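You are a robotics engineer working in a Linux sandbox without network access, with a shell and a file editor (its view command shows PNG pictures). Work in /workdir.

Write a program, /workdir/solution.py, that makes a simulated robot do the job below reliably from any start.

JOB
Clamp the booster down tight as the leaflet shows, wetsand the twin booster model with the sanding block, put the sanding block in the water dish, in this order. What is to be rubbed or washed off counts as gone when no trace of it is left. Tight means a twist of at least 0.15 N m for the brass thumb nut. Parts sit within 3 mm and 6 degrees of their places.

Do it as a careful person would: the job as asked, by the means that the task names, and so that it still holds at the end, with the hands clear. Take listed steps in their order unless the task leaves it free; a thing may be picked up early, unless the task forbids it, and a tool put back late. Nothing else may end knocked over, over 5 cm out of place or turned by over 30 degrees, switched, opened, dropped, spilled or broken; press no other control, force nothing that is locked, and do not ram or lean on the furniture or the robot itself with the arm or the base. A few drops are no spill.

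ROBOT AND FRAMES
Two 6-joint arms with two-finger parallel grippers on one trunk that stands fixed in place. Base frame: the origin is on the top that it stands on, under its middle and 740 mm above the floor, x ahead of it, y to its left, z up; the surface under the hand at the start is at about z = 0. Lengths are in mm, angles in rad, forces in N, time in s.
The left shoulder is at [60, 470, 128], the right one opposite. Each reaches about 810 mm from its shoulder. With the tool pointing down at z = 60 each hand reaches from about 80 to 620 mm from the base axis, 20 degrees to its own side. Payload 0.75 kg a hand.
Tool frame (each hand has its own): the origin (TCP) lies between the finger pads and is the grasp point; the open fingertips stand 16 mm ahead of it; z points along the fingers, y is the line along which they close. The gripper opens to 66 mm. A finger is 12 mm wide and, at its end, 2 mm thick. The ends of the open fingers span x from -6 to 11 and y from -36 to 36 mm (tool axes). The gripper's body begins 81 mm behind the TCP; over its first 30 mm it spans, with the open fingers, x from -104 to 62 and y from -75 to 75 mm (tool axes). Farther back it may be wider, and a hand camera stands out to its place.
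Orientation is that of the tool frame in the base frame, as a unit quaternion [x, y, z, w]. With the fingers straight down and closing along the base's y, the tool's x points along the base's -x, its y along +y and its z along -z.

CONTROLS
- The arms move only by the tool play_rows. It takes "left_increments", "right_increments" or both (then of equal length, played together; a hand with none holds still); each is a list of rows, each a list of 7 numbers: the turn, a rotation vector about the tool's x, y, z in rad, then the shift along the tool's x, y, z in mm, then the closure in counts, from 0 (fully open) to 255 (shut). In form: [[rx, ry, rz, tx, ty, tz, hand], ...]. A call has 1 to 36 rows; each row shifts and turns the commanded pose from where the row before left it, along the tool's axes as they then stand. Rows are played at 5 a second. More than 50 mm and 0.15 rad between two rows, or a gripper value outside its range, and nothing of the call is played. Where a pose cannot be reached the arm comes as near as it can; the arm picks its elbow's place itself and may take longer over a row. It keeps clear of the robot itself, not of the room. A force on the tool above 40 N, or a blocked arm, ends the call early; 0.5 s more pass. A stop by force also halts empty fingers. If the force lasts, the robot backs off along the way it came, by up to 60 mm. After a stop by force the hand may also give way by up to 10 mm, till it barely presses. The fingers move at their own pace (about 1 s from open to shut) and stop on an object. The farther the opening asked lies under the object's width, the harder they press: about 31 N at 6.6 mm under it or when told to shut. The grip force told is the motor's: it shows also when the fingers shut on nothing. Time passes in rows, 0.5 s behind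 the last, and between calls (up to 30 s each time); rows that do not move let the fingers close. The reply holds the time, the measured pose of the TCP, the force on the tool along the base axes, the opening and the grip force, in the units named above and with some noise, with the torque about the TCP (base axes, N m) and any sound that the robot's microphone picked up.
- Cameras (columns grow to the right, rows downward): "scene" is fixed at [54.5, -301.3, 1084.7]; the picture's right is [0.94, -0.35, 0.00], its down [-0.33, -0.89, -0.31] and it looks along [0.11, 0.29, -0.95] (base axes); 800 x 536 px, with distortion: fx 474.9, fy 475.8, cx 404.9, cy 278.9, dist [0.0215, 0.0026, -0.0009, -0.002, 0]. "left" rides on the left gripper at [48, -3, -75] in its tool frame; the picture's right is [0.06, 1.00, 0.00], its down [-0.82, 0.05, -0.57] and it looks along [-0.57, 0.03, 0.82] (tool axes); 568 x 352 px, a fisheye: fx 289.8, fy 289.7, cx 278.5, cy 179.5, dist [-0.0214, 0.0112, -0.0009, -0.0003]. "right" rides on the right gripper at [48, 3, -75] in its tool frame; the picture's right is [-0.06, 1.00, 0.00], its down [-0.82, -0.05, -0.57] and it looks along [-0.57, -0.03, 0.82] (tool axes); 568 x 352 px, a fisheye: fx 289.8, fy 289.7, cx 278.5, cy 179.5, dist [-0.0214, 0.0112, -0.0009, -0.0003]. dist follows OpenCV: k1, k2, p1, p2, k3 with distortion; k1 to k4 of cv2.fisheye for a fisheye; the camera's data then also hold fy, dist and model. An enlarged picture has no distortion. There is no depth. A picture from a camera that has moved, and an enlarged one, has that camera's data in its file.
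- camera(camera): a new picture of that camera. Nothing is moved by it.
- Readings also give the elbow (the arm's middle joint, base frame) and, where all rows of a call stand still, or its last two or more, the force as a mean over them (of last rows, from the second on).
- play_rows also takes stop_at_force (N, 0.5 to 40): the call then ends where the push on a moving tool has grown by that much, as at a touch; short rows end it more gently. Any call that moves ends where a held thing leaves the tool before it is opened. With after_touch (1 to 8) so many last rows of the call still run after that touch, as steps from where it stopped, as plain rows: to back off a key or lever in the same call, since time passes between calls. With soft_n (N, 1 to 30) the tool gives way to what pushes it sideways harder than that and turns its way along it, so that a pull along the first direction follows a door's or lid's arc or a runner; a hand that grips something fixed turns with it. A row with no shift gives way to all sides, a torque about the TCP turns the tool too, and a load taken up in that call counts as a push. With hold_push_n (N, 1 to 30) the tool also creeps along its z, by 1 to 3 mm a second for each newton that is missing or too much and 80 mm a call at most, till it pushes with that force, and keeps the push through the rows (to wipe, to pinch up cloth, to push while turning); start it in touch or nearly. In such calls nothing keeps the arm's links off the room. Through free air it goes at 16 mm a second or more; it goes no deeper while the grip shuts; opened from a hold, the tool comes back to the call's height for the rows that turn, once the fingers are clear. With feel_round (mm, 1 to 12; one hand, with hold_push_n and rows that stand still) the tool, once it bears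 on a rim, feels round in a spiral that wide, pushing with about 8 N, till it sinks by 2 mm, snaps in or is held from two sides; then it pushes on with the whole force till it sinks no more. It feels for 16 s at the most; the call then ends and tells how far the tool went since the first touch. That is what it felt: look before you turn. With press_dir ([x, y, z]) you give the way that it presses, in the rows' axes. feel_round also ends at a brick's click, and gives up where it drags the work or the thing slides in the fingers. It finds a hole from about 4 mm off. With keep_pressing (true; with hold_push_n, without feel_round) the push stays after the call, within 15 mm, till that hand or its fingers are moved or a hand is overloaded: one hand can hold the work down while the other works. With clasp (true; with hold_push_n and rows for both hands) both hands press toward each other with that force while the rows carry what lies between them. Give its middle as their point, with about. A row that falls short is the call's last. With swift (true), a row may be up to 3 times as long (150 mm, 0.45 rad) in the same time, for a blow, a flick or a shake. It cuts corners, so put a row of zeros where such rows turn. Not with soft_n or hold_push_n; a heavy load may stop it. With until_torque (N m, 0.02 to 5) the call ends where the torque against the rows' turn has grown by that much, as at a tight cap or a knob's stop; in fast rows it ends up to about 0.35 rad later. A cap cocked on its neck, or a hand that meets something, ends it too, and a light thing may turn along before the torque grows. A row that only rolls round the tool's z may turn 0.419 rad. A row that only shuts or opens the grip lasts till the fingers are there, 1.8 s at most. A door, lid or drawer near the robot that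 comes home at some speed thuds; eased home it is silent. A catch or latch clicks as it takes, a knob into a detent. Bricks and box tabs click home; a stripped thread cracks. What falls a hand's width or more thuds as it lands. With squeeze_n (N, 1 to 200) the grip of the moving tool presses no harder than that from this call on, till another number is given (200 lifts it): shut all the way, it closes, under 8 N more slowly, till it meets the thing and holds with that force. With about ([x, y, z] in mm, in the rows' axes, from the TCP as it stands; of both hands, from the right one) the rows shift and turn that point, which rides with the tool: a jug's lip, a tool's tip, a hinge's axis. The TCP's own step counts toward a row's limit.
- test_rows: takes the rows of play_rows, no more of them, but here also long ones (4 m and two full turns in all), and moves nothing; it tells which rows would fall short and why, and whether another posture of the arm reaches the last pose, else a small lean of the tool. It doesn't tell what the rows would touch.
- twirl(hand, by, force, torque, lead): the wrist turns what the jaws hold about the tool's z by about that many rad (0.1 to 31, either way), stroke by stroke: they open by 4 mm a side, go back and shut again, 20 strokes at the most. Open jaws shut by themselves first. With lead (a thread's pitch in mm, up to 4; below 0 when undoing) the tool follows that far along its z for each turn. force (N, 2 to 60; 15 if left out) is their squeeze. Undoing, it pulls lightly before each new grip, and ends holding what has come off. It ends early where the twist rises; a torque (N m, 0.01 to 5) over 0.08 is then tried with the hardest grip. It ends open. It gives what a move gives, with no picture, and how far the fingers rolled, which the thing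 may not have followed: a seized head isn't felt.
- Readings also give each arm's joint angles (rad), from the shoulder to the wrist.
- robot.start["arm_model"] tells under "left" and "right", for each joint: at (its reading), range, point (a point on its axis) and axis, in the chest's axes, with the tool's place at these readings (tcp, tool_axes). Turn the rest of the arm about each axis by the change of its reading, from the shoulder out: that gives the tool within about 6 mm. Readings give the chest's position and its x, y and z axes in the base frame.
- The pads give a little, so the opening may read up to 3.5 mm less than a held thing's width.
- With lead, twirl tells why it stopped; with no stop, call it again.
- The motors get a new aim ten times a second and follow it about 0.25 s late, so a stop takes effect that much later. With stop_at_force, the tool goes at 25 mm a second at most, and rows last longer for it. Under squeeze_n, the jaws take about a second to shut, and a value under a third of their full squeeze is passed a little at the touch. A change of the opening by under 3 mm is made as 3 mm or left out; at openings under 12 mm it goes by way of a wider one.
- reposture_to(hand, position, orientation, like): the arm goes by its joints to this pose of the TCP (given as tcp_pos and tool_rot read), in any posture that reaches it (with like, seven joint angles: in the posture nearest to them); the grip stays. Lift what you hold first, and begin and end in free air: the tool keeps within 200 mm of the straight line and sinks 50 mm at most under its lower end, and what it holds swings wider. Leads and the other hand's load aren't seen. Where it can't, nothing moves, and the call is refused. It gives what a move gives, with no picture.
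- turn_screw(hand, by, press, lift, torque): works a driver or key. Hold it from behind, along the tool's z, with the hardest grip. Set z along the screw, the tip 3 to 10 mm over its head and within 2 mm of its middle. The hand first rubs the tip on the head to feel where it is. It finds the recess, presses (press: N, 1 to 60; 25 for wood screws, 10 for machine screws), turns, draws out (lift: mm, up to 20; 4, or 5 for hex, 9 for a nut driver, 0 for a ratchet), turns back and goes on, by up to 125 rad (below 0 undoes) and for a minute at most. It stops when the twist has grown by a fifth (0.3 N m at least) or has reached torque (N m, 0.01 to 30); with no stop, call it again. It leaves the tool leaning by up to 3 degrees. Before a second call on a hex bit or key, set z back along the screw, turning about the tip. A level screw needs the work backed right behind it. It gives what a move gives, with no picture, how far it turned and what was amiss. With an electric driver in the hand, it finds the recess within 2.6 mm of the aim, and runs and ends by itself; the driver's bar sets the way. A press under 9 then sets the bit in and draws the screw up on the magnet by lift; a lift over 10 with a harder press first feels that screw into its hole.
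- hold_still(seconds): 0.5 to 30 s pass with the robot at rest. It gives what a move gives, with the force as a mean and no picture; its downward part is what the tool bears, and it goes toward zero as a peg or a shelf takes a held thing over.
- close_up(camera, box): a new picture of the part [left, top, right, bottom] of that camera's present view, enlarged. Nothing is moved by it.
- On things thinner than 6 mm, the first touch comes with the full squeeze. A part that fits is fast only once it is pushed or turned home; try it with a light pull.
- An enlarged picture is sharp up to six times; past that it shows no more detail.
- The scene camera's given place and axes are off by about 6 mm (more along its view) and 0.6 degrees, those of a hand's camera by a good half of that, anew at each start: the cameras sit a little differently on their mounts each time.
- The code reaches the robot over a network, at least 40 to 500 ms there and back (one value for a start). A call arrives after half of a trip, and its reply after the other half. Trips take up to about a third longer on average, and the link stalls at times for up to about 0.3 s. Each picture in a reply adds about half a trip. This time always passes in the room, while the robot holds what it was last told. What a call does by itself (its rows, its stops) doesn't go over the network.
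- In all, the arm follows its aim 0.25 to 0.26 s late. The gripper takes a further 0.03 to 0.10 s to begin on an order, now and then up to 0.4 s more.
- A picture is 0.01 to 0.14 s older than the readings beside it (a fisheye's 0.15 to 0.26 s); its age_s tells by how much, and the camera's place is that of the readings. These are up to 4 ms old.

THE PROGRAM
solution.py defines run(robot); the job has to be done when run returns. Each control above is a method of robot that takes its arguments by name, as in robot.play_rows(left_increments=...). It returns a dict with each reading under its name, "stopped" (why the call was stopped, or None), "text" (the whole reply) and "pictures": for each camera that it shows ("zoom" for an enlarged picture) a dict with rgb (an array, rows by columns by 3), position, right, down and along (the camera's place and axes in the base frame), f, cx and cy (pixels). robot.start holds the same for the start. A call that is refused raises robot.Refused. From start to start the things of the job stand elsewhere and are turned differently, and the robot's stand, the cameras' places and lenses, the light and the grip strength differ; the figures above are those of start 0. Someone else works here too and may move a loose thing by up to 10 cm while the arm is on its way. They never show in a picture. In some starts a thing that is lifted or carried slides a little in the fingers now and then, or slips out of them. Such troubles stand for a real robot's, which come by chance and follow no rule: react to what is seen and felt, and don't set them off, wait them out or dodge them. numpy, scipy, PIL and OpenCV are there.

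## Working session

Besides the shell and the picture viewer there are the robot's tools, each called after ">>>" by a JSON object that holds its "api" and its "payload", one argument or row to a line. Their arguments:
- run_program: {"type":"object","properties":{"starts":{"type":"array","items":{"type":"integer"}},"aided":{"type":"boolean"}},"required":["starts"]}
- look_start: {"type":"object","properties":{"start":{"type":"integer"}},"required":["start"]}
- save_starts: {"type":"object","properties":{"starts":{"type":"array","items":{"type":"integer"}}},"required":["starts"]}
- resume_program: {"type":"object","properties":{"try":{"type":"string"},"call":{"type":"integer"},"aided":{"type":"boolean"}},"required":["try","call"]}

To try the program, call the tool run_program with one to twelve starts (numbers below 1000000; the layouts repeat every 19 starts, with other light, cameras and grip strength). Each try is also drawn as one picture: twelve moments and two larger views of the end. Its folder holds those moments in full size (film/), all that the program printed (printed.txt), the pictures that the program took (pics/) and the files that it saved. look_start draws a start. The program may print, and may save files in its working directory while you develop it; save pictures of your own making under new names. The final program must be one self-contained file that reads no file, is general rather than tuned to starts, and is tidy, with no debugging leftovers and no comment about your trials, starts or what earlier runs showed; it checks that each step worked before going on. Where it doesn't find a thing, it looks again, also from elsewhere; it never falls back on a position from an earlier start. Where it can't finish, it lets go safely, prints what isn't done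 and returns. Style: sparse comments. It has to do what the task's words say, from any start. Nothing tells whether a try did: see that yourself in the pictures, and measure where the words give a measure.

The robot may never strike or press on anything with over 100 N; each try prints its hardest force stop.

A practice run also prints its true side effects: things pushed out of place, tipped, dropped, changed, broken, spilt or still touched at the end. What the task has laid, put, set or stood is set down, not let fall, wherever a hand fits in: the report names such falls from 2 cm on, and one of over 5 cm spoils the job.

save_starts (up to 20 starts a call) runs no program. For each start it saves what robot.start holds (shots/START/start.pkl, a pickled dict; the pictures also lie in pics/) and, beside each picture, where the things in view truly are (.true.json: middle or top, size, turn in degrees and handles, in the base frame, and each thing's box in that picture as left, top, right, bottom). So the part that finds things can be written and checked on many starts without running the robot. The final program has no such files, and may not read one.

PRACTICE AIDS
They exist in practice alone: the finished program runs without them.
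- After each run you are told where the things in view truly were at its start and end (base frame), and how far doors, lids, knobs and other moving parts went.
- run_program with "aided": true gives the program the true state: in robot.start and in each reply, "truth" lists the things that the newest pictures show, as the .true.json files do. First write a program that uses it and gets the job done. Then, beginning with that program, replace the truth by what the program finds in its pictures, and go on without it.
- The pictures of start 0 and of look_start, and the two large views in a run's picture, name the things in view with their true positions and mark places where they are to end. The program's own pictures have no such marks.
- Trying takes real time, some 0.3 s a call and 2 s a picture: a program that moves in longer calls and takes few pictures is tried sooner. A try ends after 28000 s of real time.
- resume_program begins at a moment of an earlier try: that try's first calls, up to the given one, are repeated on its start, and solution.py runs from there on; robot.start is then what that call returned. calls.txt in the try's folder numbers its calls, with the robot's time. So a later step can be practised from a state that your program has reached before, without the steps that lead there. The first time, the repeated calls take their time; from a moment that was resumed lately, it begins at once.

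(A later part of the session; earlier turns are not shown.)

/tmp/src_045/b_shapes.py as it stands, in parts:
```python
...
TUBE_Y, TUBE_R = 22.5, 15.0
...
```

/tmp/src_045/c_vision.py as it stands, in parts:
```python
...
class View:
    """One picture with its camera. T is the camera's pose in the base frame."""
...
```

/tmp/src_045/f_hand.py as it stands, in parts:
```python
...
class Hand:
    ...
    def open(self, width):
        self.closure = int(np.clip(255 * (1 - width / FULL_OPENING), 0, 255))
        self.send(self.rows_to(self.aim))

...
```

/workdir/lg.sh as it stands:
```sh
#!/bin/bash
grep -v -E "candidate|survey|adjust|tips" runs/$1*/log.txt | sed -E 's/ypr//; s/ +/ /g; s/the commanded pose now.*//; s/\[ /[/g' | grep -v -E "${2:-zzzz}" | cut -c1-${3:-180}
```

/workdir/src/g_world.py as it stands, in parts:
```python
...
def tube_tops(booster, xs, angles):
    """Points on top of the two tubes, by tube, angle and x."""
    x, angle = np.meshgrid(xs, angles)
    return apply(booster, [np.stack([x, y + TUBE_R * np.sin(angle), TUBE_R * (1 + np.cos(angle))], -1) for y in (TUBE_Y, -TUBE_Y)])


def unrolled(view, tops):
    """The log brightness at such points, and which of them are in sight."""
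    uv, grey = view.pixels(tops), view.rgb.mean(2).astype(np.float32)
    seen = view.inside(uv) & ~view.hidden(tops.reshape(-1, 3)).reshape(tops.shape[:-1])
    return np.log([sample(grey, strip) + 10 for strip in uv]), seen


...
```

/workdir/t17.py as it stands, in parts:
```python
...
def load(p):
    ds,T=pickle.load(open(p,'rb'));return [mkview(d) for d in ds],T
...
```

```bash
cd /workdir && ./lg.sh 045_start314 "fit |settle|rub" 150 | grep -E "nut [0-9]|twist|MISHAP|regrip|CHECK" | awk '/nut 3[3-9]|nut 4[0-9]|MISHAP|twist 0\.[1-9]|regrip|CHECK/' | tail -90; cat t40.py
```

```text
[114] CHECKPOINT fitting a saddle t 214.2 cpu 44
[176] CHECKPOINT fitting a saddle t 325.8 cpu 53
[211] CHECKPOINT fitting a saddle t 388.4 cpu 56
[248] CHECKPOINT fitting a booster t 452.6 cpu 59
[279] CHECKPOINT fitting a bar t 511.6 cpu 63
[314] CHECKPOINT fitting a bar t 569.9 cpu 68
[322] MISHAP fitting a nut Mishap('the nut is not where it was seen') 
[375] regrip [0.4 0.3 21.4] over seat [0.3 0.6 7.3] [1.5, 0.3, 5.6]
[383] regrip [0.5 0.1 21.1] over seat [0.1 0.6 6.8] [0.6, 1.6, 5.1]
[392] regrip [0.7 0.2 22.1] over seat [0.3 0.3 6.1] [1.1, 1.2, 4.7]
[400] regrip [-0.3 0.4 21.6] over seat [0.4 0.4 5.2] [0.6, 1.0, 4.1]
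[409] regrip [-0.1 0.5 22.1] over seat [0.6 0.4 4.4] [0.4, 1.2, 4.3]
[419] regrip [0.3 -0. 20.4] over seat [0.3 0.7 3.6] [0.5, 1.3, 3.4]
[427] regrip [-0.6 0.2 21.5] over seat [0.3 0.5 2.8] [-0.7, -2.6, 1.5]
[428] nut 33.6 at [193.4 -114.2 103.7] f [0.8, 1.9, 0.1] twist 0.03 24.7
[437] regrip [0.9 0.3 20.4] over seat [0. 0.6 1.9] [1.1, 1.0, 5.4]
[438] nut 34.6 at [193.5 -115.1 102. ] f [0.9, 2.3, 5.3] twist 0.04 25.2
[439] nut 35.6 at [193.6 -115.2 102. ] f [1.4, 1.8, 2.6] twist 0.02 25.2
[440] nut 36.6 at [194. -115.4 102. ] f [-1.0, -0.1, 2.2] twist 0.05 25.2
[441] nut 37.6 at [194.1 -115.6 101.9] f [0.2, 2.3, 2.8] twist 0.05 25.2
[442] nut 38.4 at [194.3 -115.7 101.8] f [1.0, 2.3, 2.8] twist 0.08 24.7
[452] regrip [-0.6 0.3 22.6] over seat [0.2 0.6 1.5] [-1.0, -0.7, 3.9]
[453] nut 39.4 at [194.8 -115.4 103.6] f [0.1, -1.2, 4.7] twist 0.20 24.7
[453] twist 0.115
[454] nut 39.7 at [194.5 -115.7 103.4] f [-0.6, 1.4, 5.4] twist 0.22 24.7
[454] twist 0.162
[455] nut 40.0 at [194.1 -117.2 102.9] f [-1.7, -3.6, 8.3] twist 0.11 24.7
[455] twist 0.175
[456] nut 40.3 at [193.8 -120.5 102.7] f [-1.5, -7.0, 8.9] twist 0.13 23.3
[456] twist 0.15
[457] nut 40.6 at [191.1 -120.6 102.7] f [-3.6, -9.0, 9.8] twist 0.13 22.6
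[457] twist 0.119
[457] MISHAP fitting a nut Mishap('the nut is not between the fingers') 
[488] regrip [-0.3 0.1 21.7] over seat [1.6 0.4 3.3] [-0.1, -1.0, 2.8]
[489] nut 40.8 at [195.6 -113.7 103.3] f [0.8, 0.7, 6.0] twist 0.19 25.2
[489] twist 0.143
[490] nut 41.1 at [199. -114.6 103.4] f [1.2, -0.6, 0.9] twist 0.18 24.5
[490] twist 0.159
[491] nut 41.4 at [201.5 -116.1 102.7] f [3.1, 0.1, 3.3] twist 0.14 21.1
[491] twist 0.164
[491] MISHAP fitting a nut Mishap('the nut is not between the fingers') 
[606] regrip [1.1 0.7 20.9] over seat [0.9 0.1 2.3] [0.8, 1.1, 4.9]
[607] nut 41.7 at [192.8 -114.3 101.9] f [0.0, 1.9, 2.8] twist 0.29 24.7
[607] twist 0.194
[608] nut 42.0 at [193. -114.2 101.9] f [-0.2, 0.0, 0.1] twist 0.32 25.0
[608] twist 0.24
[613] CHECKPOINT fitting a nut t 1085.1 cpu 137
[652] regrip [1.4 0.1 21. ] over seat [0.5 -0.1 8.4] [-0.2, -0.3, 4.0]
[661] regrip [0.4 0.3 19.8] over seat [0.6 -0.4 8.1] [3.0, 3.3, 5.8]
[668] regrip [-0.3 0.4 21.3] over seat [0.7 -0.2 7.1] [-3.9, -5.1, 2.8]
[679] regrip [0.8 0.2 23.4] over seat [0.8 0.1 6.6] [-0.6, -1.7, 4.6]
[686] regrip [1. 0.2 20.2] over seat [0.6 0. 5.5] [-4.5, -7.5, 0.8]
[695] regrip [-0.8 0. 21. ] over seat [0.9 0. 5.1] [-2.0, -4.1, 1.8]
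[703] regrip [0.1 0. 22.1] over seat [0.7 0.1 4.3] [-2.4, -2.2, 3.5]
[704] nut 33.5 at [361. -25.5 106.8] f [3.0, 5.4, 8.7] twist 0.07 24.7
[714] regrip [0.2 0.3 20.1] over seat [0.4 -0.2 3.4] [-2.2, -3.6, 1.9]
[715] nut 34.5 at [361.2 -26.4 104.5] f [-0.5, -1.8, 4.4] twist 0.00 25.0
[716] nut 35.5 at [360.9 -26.3 104.4] f [-4.8, -7.9, 1.2] twist 0.02 25.0
[717] nut 36.5 at [360.6 -26.2 104.1] f [1.0, 1.0, 3.1] twist 0.08 24.7
[718] nut 37.5 at [360.7 -26. 103.9] f [-0.2, -1.0, 3.0] twist 0.11 24.7
[719] nut 38.3 at [360.9 -26. 103.8] f [-2.2, -3.5, 0.9] twist 0.15 24.7
[719] twist 0.122
[725] regrip [-0.1 0.3 20.3] over seat [0.8 -0. 2.8] [-3.3, -5.7, 1.3]
[726] nut 38.6 at [361.9 -26. 104.1] f [-0.9, -1.3, 3.9] twist 0.22 24.7
[726] twist 0.157
[727] nut 38.9 at [362.8 -26.4 103.8] f [-1.3, -4.1, 2.3] twist 0.19 24.7
[727] twist 0.18
[728] nut 39.2 at [363.7 -27.7 103.4] f [2.3, 0.4, 7.8] twist 0.18 25.0
[728] twist 0.191
[729] nut 39.5 at [365.3 -31.8 103. ] f [0.7, -2.9, 9.1] twist 0.10 23.5
[729] twist 0.154
[730] nut 39.8 at [364. -34.4 102.3] f [-4.7, -10.3, 8.7] twist 0.21 21.6
[730] twist 0.162
[730] MISHAP fitting a nut Mishap('the nut is not between the fingers') 
[761] regrip [0.1 0.1 21.9] over seat [0.3 -0.5 5.3] [-2.6, -4.1, 3.6]
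[762] nut 40.1 at [361.3 -25.6 105.3] f [-3.8, -8.1, 0.6] twist 0.24 24.7
[762] twist 0.175
[763] nut 40.4 at [361.4 -25.7 105.2] f [1.5, -0.6, 5.3] twist 0.32 24.7
[763] twist 0.246
[768] CHECKPOINT fitting a nut t 1361.3 cpu 148
[843] CHECKPOINT zone t 1556.4 cpu 156
[909] CHECKPOINT zone t 1775.6 cpu 158
[958] CHECKPOINT zone t 1925.8 cpu 160
[1035] CHECKPOINT zone t 2137.7 cpu 167
[1079] CHECKPOINT sanding t 2200.1 cpu 174
[1079] CHECKPOINT putting the block in the dish t 2200.1 cpu 174
from dev import *
import sys,glob
rows=[]
for f in sys.argv[1:]:
    vs,T,fitted=pickle.load(open(f,'rb'))
    views=[]
    for v in vs:
        V=View(dict(rgb=v['rgb'],position=v['T'][:3,3],right=v['T'][:3,0],down=v['T'][:3,1],along=v['T'][:3,2],f=v['f'][0],cx=v['c'][0],cy=v['c'][1]));views.append(V)
    g=np.mean([grain(V,fitted) for V in views],0)
    im=np.clip(128+np.vstack(list(g))*1500,0,255).astype(np.uint8)
    im=cv2.cvtColor(cv2.resize(im,None,fx=2,fy=2),cv2.COLOR_GRAY2RGB)
    uv=views[0].pixels(apply(fitted,[(0,0,30)]))[0].astype(int)
    rgb=np.pad(views[0].rgb,((300,300),(300,300),(0,0)))
    crop=rgb[uv[1]+300-122:uv[1]+300+122,uv[0]+300-200:uv[0]+300+200]
    rows.append(np.hstack([im,crop]))
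cv2.imwrite('v/m.png',np.vstack(rows)[...,::-1])
```

```bash
cd /workdir && grep -H -E "traces|specks" runs/045*/log.txt | sed 's/runs\/045_//; s/log.txt//' | cut -c1-150; ls runs/045_start{308,317,328,339,340,323}/snap_*; python t40.py $(ls -tr runs/045_start308/snap_* | sort -t_ -k3 -n) $(ls runs/045_start328/snap_* | sort -t_ -k3 -n)
```

```text
start306/:[1036] specks [[0.13, 0.13, 0.12, 0.07, 0.12], [0.29, 0.27, 0.38, 0.44, 0.34]]
start306/:[1036] traces [[7.0, 5.0, 4.0, 6.0, 7.0], [6.0, 5.0, 14.0, 8.0, 6.0]]
start307/:[879] specks [[0.07, 0.1, 0.24, 0.32, 0.29], [0.15, 0.12, 0.34, 0.47, 0.38]]
start307/:[879] traces [[5.0, 5.0, 15.0, 8.0, 12.0], [10.0, 7.0, 13.0, 12.0, 19.0]]
start308/:[818] specks [[0.09, 0.17, 0.56, 0.36, 0.28], [0.17, 0.36, 0.37, 0.46, 0.31]]
start308/:[818] traces [[4.0, 8.0, 19.0, 8.0, 7.0], [17.0, 30.0, 8.0, 7.0, 39.0]]
start314/:[1079] specks [[0.09, 0.11, 0.16, 0.14, 0.15], [0.16, 0.18, 0.44, 0.3, 0.25]]
start314/:[1079] traces [[4.0, 4.0, 3.0, 4.0, 4.0], [6.0, 11.0, 7.0, 28.0, 16.0]]
start317/:[914] specks [[0.34, 0.37, 0.43, 0.45, 0.31], [0.27, 0.27, 0.61, 0.33, 0.17]]
start317/:[914] traces [[7.0, 14.0, 14.0, 9.0, 8.0], [5.0, 7.0, 23.0, 12.0, 40.0]]
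start318/:[868] specks [[0.16, 0.2, 0.28, 0.27, 0.22], [0.26, 0.22, 0.49, 0.37, 0.29]]
start318/:[868] traces [[6.0, 3.0, 3.0, 3.0, 7.0], [7.0, 6.0, 20.0, 7.0, 8.0]]
start323/:[893] specks [[0.14, 0.17, 0.28, 0.31, 0.25], [0.21, 0.17, 0.31, 0.39, 0.62]]
start323/:[893] traces [[7.0, 4.0, 2.0, 3.0, 8.0], [12.0, 57.0, 3.0, 46.0, 55.0]]
start323/:[1013] specks [[0.14, 0.17, 0.28, 0.31, 0.25], [0.21, 0.17, 0.31, 0.39, 0.62]]
start323/:[1013] traces [[4.0, 5.0, 2.0, 3.0, 9.0], [8.0, 18.0, 4.0, 8.0, 32.0]]
start328/:[911] specks [[0.19, 0.17, 0.12, 0.05, 0.03], [0.22, 0.17, 0.19, 0.15, 0.15]]
start328/:[911] traces [[8.0, 6.0, 7.0, 13.0, 7.0], [6.0, 6.0, 9.0, 17.0, 30.0]]
start329/:[893] specks [[0.08, 0.1, 0.17, 0.19, 0.14], [0.18, 0.15, 0.28, 0.35, 0.27]]
start329/:[893] traces [[5.0, 7.0, 4.0, 5.0, 9.0], [8.0, 7.0, 5.0, 14.0, 10.0]]
start332/:[845] specks [[0.3, 0.44, 0.47, 0.23, 0.16], [0.28, 0.25, 0.34, 0.28, 0.16]]
start332/:[845] traces [[11.0, 9.0, 14.0, 7.0, 5.0], [6.0, 7.0, 5.0, 9.0, 15.0]]
start339/:[920] specks [[0.33, 0.45, 0.69, 0.22, 0.15], [0.06, 0.17, 0.2, 0.2, 0.16]]
start339/:[920] traces [[10.0, 32.0, 36.0, 18.0, 39.0], [42.0, 12.0, 7.0, 7.0, 20.0]]
start340/:[893] specks [[0.15, 0.1, 0.1, 0.06, 0.05], [0.26, 0.32, 0.32, 0.1, 0.04]]
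start340/:[893] traces [[15.0, 5.0, 9.0, 12.0, 11.0], [10.0, 7.0, 8.0, 37.0, 22.0]]
runs/045_start308/snap_523.pkl
runs/045_start308/snap_818.pkl
runs/045_start317/snap_636.pkl
runs/045_start317/snap_914.pkl
runs/045_start323/snap_1013.pkl
runs/045_start323/snap_612.pkl
runs/045_start323/snap_893.pkl
runs/045_start328/snap_649.pkl
runs/045_start328/snap_911.pkl
runs/045_start339/snap_657.pkl
runs/045_start339/snap_920.pkl
runs/045_start340/snap_628.pkl
runs/045_start340/snap_893.pkl
```

View /workdir/v/m.png

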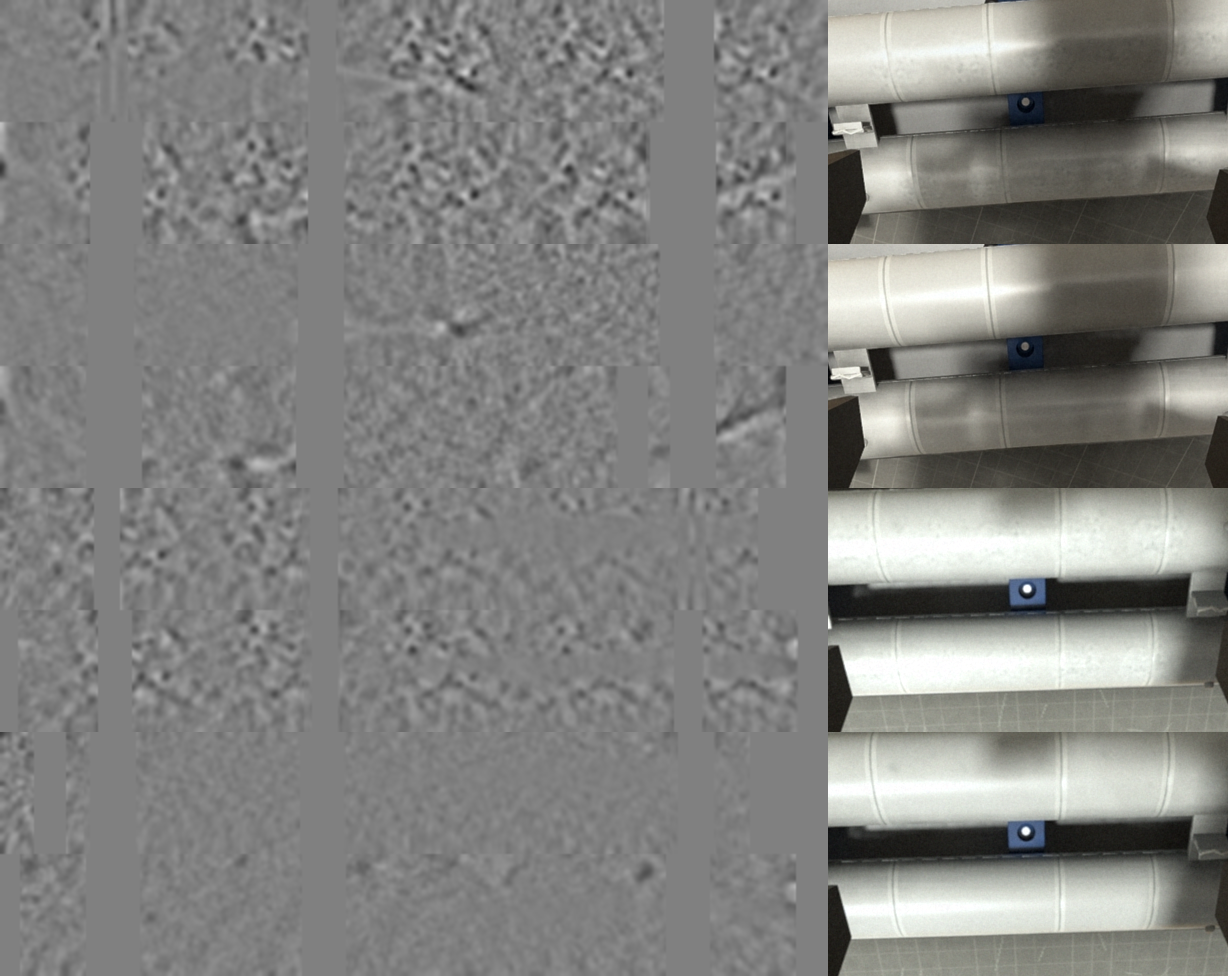

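```bash
cd /workdir && cat > t60.py <<'E'
import sys,pickle,numpy as np,cv2
ims=[]
for f in sys.argv[1:]:
    vs,T,fitted=pickle.load(open(f,'rb'))
    im=np.mean([v['rgb'].astype(np.float32) for v in vs],0)
    g=np.log(im.mean(2)+10)
    d=cv2.GaussianBlur(g,(0,0),1.0)-cv2.GaussianBlur(g,(0,0),8)
    ims.append(np.hstack([im,np.repeat(np.clip(128+d*1500,0,255)[...,None],3,2)]).astype(np.uint8))
    print(im.shape)
w=max(i.shape[1] for i in ims)
cv2.imwrite('v/m.png',np.vstack([np.pad(i,((0,0),(0,w-i.shape[1]),(0,0))) for i in ims])[...,::-1])
E
python t60.py runs/045_start328/snap_649.pkl runs/045_start328/snap_911.pkl
```

```text
(568, 568, 3)
(568, 568, 3)
```

View /workdir/v/m.png

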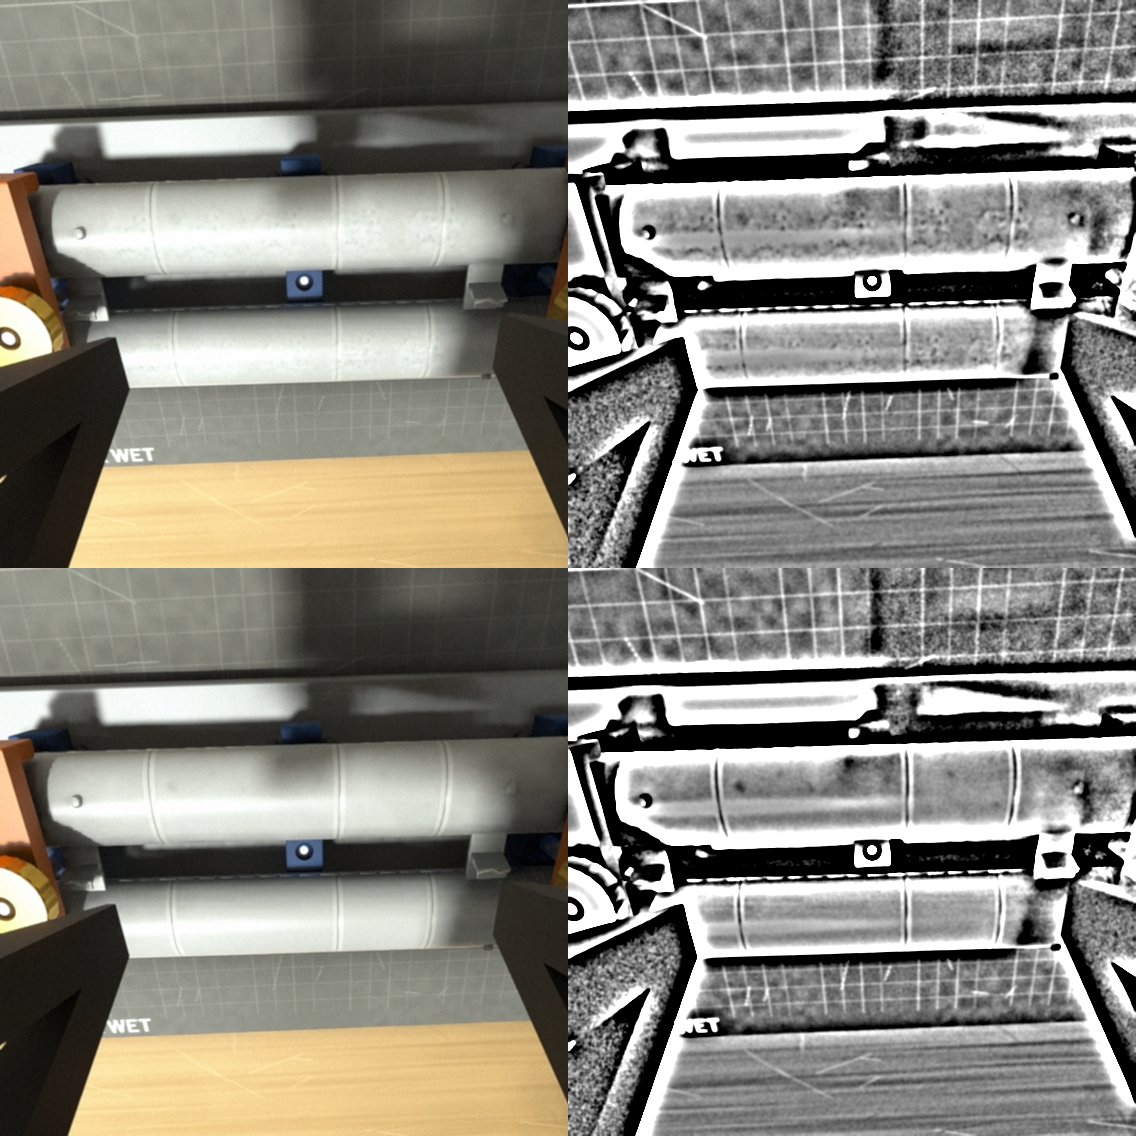

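```bash
cd /workdir && cat > t61.py <<'E'
from dev import *
import sys,glob
rows=[]
def strip(f):
    vs,T,fitted=pickle.load(open(f,'rb'))
    out=[]
    for v in vs:
        V=View(dict(rgb=v['rgb'],position=v['T'][:3,3],right=v['T'][:3,0],down=v['T'][:3,1],along=v['T'][:3,2],f=v['f'][0],cx=v['c'][0],cy=v['c'][1]))
        s,seen=unrolled(V,tube_tops(fitted,np.arange(-75*3,80*3)/3,np.arange(-33,34)/3/TUBE_R))
        s=np.array([cv2.GaussianBlur(x,(0,0),1.2)-cv2.blur(cv2.GaussianBlur(x,(0,0),1.2),(45,1)) for x in s])
        out.append(s)
    return np.clip(128+np.vstack(list(np.mean(out,0)))*1800,0,255).astype(np.uint8)
for d in sys.argv[1:]:
    fs=sorted(glob.glob(f'runs/{d}/snap_*'),key=lambda f:int(f.split('_')[-1][:-4]))
    im=np.hstack([strip(f) for f in (fs[0],fs[-1])])
    im=cv2.resize(im,None,fx=1.5,fy=1.5)
    cv2.putText(im,d,(2,14),0,0.5,255,1)
    rows.append(np.pad(im,((0,5),(0,0))))
cv2.imwrite('v/m.png',np.vstack(rows))
E
python t61.py 045_start{306,307,308,314,317,328}; cp v/m.png v/m1.png; python t61.py 045_start{318,323,329,332,339,340}
```

```text
(no output)
```

View /workdir/v/m1.png

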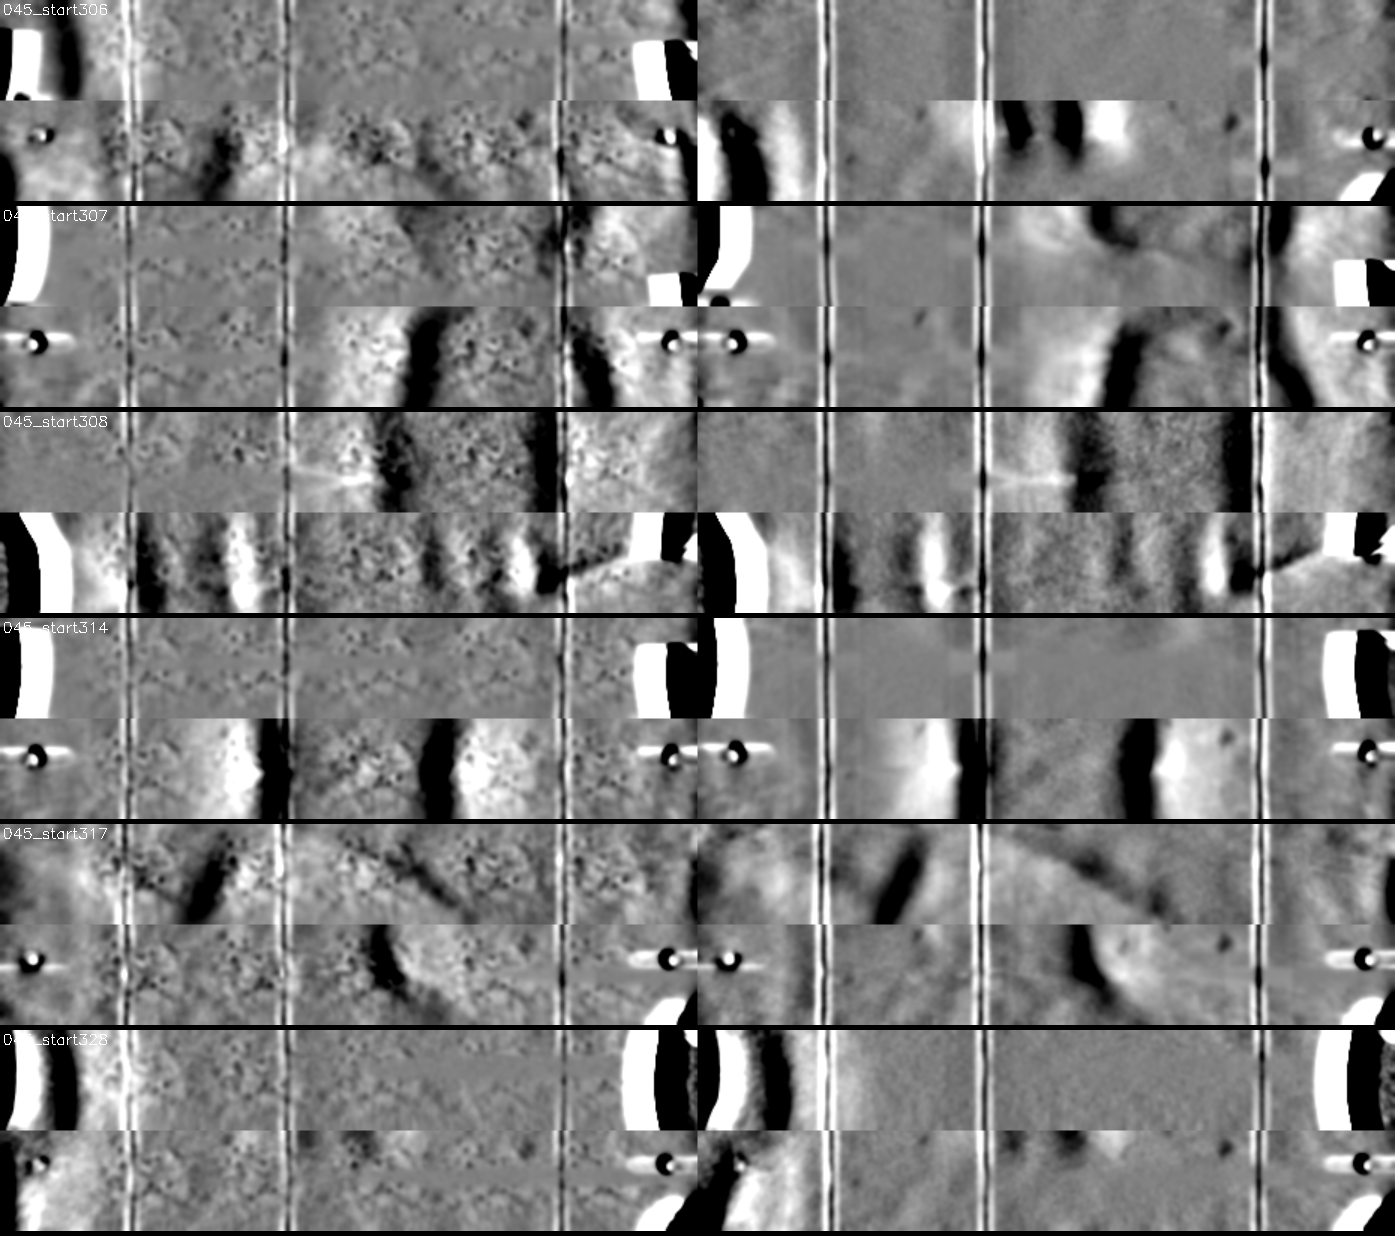

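View /workdir/v/m.png

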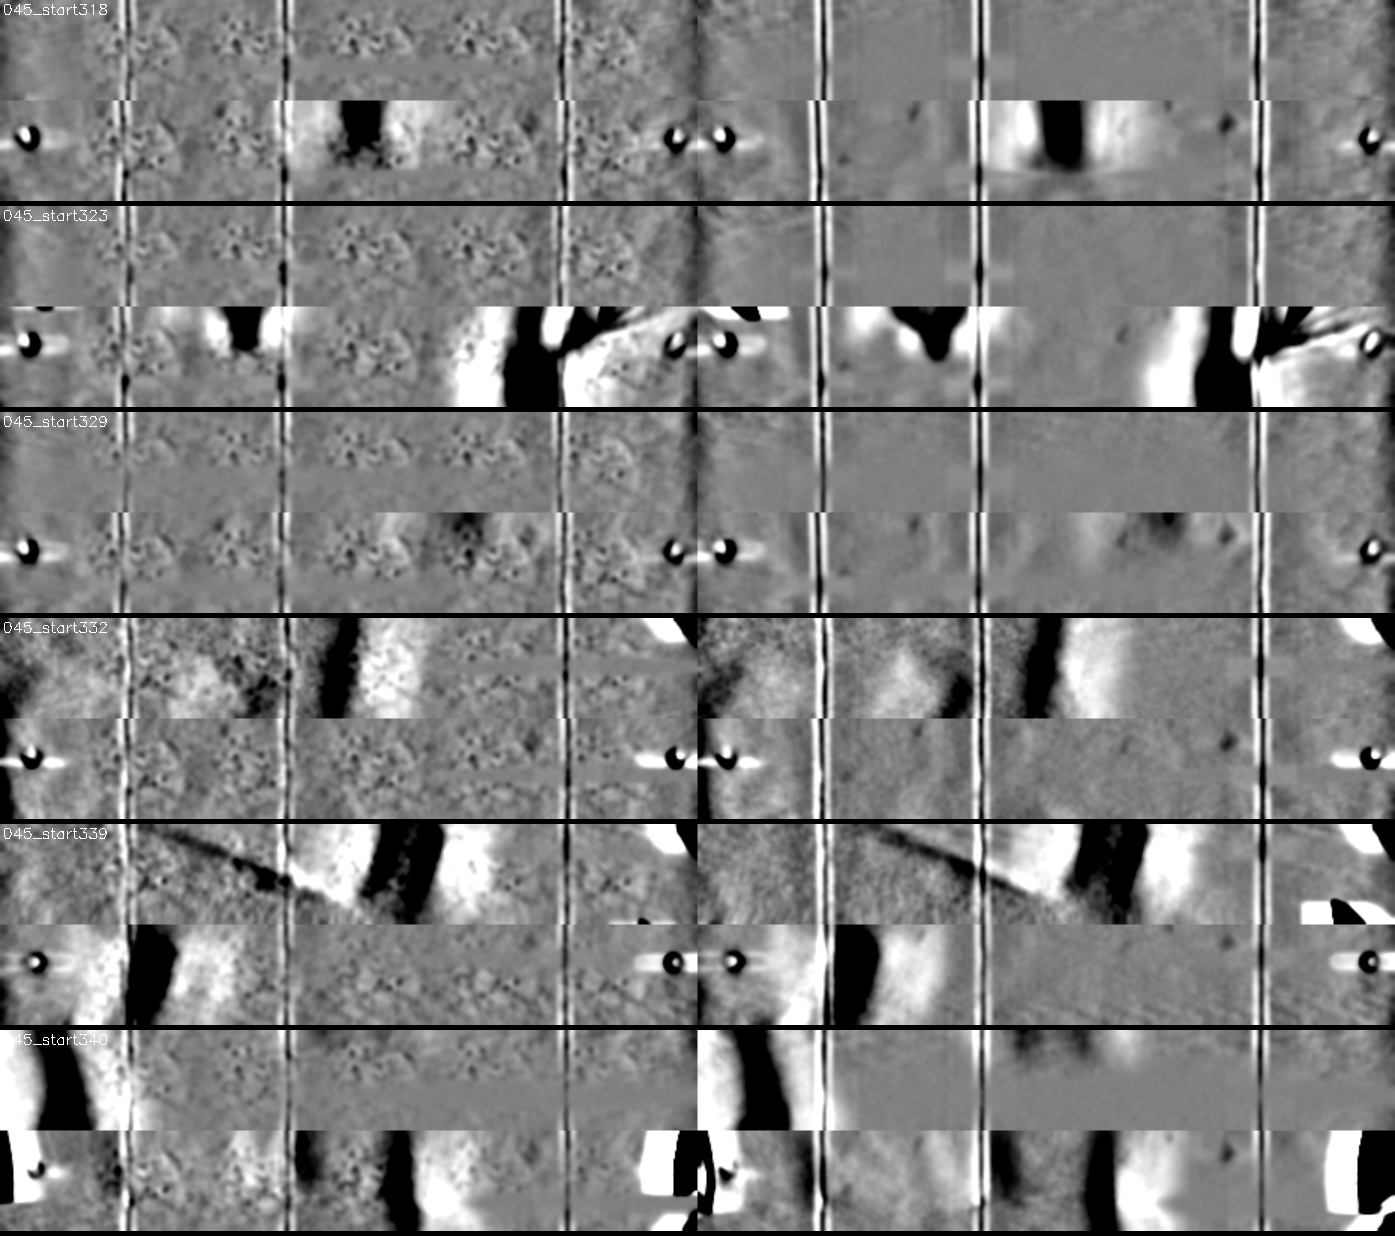

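```bash
cd /workdir && cat > t62.py <<'E'
from dev import *
import dev,sys,glob
def load(f):
    vs,T,fitted=pickle.load(open(f,'rb'))
    return [View(dict(rgb=v['rgb'],position=v['T'][:3,3],right=v['T'][:3,0],down=v['T'][:3,1],along=v['T'][:3,2],f=v['f'][0],cx=v['c'][0],cy=v['c'][1])) for v in vs],fitted
def grain2(view, booster, lim):
    strips, seen = unrolled(view, tube_tops(booster, np.arange(-65 * 3, 73 * 3) / 3, np.arange(-30, 31) / 3 / TUBE_R))
    for strip, mask in zip(strips, seen):
        smooth = cv2.GaussianBlur(strip, (0, 0), 4.5)
        shade = np.hypot(*np.gradient(smooth - np.median(smooth, axis=1, keepdims=True))) > lim
        strip[:] = cv2.GaussianBlur(strip, (0, 0), 0.9) - smooth
        strip -= cv2.blur(strip, (36, 1))
        seams = strip[9:-9].mean(0)
        strip[:] = (strip - seams) * mask * ~ndimage.binary_dilation((np.abs(seams) > 0.02) | shade, iterations=6)
    return strips.astype(np.float32)
def traces(before, after):
    found, full = np.zeros((2, 2, 5))
    for tube, k in np.ndindex(full.shape):
        first, second = before[:, tube, 9:-9, 12 + 78 * k:90 + 78 * k]
        match = cv2.matchTemplate(after[:, tube, :, 78 * k:102 + 78 * k].mean(0), (first + second) / 2, cv2.TM_CCORR)
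        found[tube, k], full[tube, k] = match.max(), (first * second).sum()
    return found / np.maximum(full, 0.4 * np.abs(full).mean() + 1e-6), full
for d in sorted(glob.glob('runs/*')):
    fs=sorted(glob.glob(f'{d}/snap_*'),key=lambda f:int(f.split('_')[-1][:-4]))
    if len(fs)<2 or d<'runs/'+sys.argv[1]: continue
    try: L=[load(f) for f in fs]
    except Exception as e: continue
    for j in range(1,len(L)):
        row=d[5:]+' %d'%j
        for lim in (9,0.012,0.008):
            g=[np.array([grain2(v,T,lim) for v in vs]) for vs,T in (L[0],L[j])]
            t,full=traces(*g); s,_=traces(g[0],g[0])
            row+=' | %3.0f %3.0f self<.6: %d'%(100*t[0].max(),100*t[1].max(),(s<.6).sum())
        print(row)
E
python t62.py 030
```

```text
Traceback (most recent call last):
  File "/workdir/t62.py", line 24, in <module>
    fs=sorted(glob.glob(f'{d}/snap_*'),key=lambda f:int(f.split('_')[-1][:-4]))
  File "/workdir/t62.py", line 24, in <lambda>
    fs=sorted(glob.glob(f'{d}/snap_*'),key=lambda f:int(f.split('_')[-1][:-4]))
                                                    ~~~^^^^^^^^^^^^^^^^^^^^^^^
ValueError: invalid literal for int() with base 10: 'before'
```

```bash
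cd /workdir && sed -i "s#{d}/snap_\*'#{d}/snap_[0-9]*'#" t62.py && python t62.py 030
```

```text
032_start1 1 |   7   9 self<.6: 0 |   7   9 self<.6: 0 |   7   9 self<.6: 0
035_start1 1 |   7  13 self<.6: 0 |   7  13 self<.6: 0 |   7  13 self<.6: 0
036_start101 1 |   7  13 self<.6: 0 |   7  13 self<.6: 0 |   7  13 self<.6: 0
041_start120 1 |   9  11 self<.6: 0 |   9  11 self<.6: 0 |   9  11 self<.6: 0
041_start21 1 |  11  18 self<.6: 0 |  11  18 self<.6: 0 |  11  18 self<.6: 0
043_start114 1 |  10  15 self<.6: 0 |  10  15 self<.6: 0 |  10  15 self<.6: 0
043_start119 1 |  14   9 self<.6: 0 |   6   9 self<.6: 0 |   5   9 self<.6: 0
043_start123 1 |   9  11 self<.6: 0 |   9  11 self<.6: 0 |   9  11 self<.6: 0
043_start130 1 |   8  25 self<.6: 0 |   8  15 self<.6: 0 |   8  11 self<.6: 0
043_start131 1 |  11  18 self<.6: 0 |  11  18 self<.6: 0 |  11  16 self<.6: 0
043_start132 1 |   8   4 self<.6: 0 |   8   4 self<.6: 0 |   8   4 self<.6: 0
043_start202 1 |  52  34 self<.6: 0 |  52  30 self<.6: 0 |  41  27 self<.6: 0
043_start202 2 |  95  54 self<.6: 0 |  85  53 self<.6: 0 |  49  36 self<.6: 0
043_start202 3 |  75  65 self<.6: 0 |  64  64 self<.6: 0 |  64  45 self<.6: 0
043_start202 4 |  44  29 self<.6: 0 |  39  29 self<.6: 0 |  39  28 self<.6: 0
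044_start305 1 |  28  53 self<.6: 1 |   6  16 self<.6: 4 |   9  21 self<.6: 4
044_start307 1 |  10  26 self<.6: 1 |   9  19 self<.6: 0 |   9  16 self<.6: 0
044_start308 1 |  47  27 self<.6: 0 |  10  29 self<.6: 2 |  22  23 self<.6: 3
044_start308 2 |  18  22 self<.6: 0 |   9  17 self<.6: 2 |  15  25 self<.6: 3
044_start311 1 |  10  58 self<.6: 0 |  13   9 self<.6: 4 |  13   9 self<.6: 4
044_start312 1 |  17  34 self<.6: 0 |  11  34 self<.6: 0 |  25  34 self<.6: 0
044_start314 1 |   3  81 self<.6: 1 |   5  81 self<.6: 1 |   5  66 self<.6: 4
044_start314 2 |   5  83 self<.6: 1 |   6  77 self<.6: 1 |   6  65 self<.6: 4
044_start314 3 |   5  88 self<.6: 1 |   6  79 self<.6: 1 |   6  64 self<.6: 4
044_start315 1 |  10  19 self<.6: 0 |  10  18 self<.6: 1 |  10  14 self<.6: 1
044_start316 1 |  23  18 self<.6: 0 |  18  18 self<.6: 1 |  17  18 self<.6: 2
044_start318 1 |   8  19 self<.6: 0 |   8  13 self<.6: 1 |   8  13 self<.6: 1
044_start319 1 |   7  18 self<.6: 0 |   7  20 self<.6: 0 |   8   8 self<.6: 1
045_start306 1 |   7  14 self<.6: 0 |   9  16 self<.6: 0 |   9  19 self<.6: 0
045_start307 1 |  15  19 self<.6: 0 |   6  12 self<.6: 1 |   9  16 self<.6: 1
045_start308 1 |  19  39 self<.6: 0 |  20  24 self<.6: 0 |  21  24 self<.6: 1
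045_start314 1 |   4  28 self<.6: 0 |   4  24 self<.6: 1 |   5  41 self<.6: 2
045_start317 1 |  14  40 self<.6: 0 |  17  10 self<.6: 0 |  24  10 self<.6: 3
045_start318 1 |   7  20 self<.6: 0 |   7   8 self<.6: 1 |   7   8 self<.6: 1
045_start323 1 |   8  58 self<.6: 0 |   8  37 self<.6: 0 |   8  29 self<.6: 1
045_start323 2 |   9  39 self<.6: 0 |   9  11 self<.6: 0 |   9  11 self<.6: 1
045_start328 1 |  13  30 self<.6: 0 |  14  25 self<.6: 0 |  14  23 self<.6: 0
045_start329 1 |   9  14 self<.6: 0 |   9  15 self<.6: 0 |   9  20 self<.6: 0
045_start332 1 |  14  15 self<.6: 0 |  24  15 self<.6: 1 |  15  15 self<.6: 1
045_start339 1 | 106  42 self<.6: 0 |  44  26 self<.6: 2 |  44  24 self<.6: 2
045_start340 1 |  15  37 self<.6: 0 |  14  29 self<.6: 1 |  14  26 self<.6: 2
```

```bash
cd /workdir && grep -H -E "traces" runs/043_start202/log.txt runs/044_start314/log.txt | cut -c1-150; python t61.py 043_start202 044_start314 044_start312
```

```text
runs/043_start202/log.txt:[958] traces [[52.0, 41.0, 18.0, 14.0, 30.0], [34.0, 27.0, 24.0, 12.0, 26.0]]
runs/043_start202/log.txt:[1123] traces [[66.0, 87.0, 84.0, 95.0, 7.0], [44.0, 50.0, 54.0, 37.0, 32.0]]
runs/043_start202/log.txt:[1418] traces [[75.0, 63.0, 73.0, 65.0, 12.0], [43.0, 65.0, 49.0, 56.0, 45.0]]
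runs/043_start202/log.txt:[1683] traces [[33.0, 39.0, 16.0, 17.0, 44.0], [24.0, 29.0, 15.0, 13.0, 16.0]]
runs/044_start314/log.txt:[1028] traces [[3.0, 2.0, 3.0, 3.0, 1.0], [25.0, 7.0, 14.0, 11.0, 81.0]]
runs/044_start314/log.txt:[1099] traces [[3.0, 2.0, 4.0, 5.0, 1.0], [32.0, 11.0, 5.0, 8.0, 83.0]]
runs/044_start314/log.txt:[1177] traces [[2.0, 2.0, 4.0, 5.0, 2.0], [24.0, 21.0, 5.0, 8.0, 88.0]]
```

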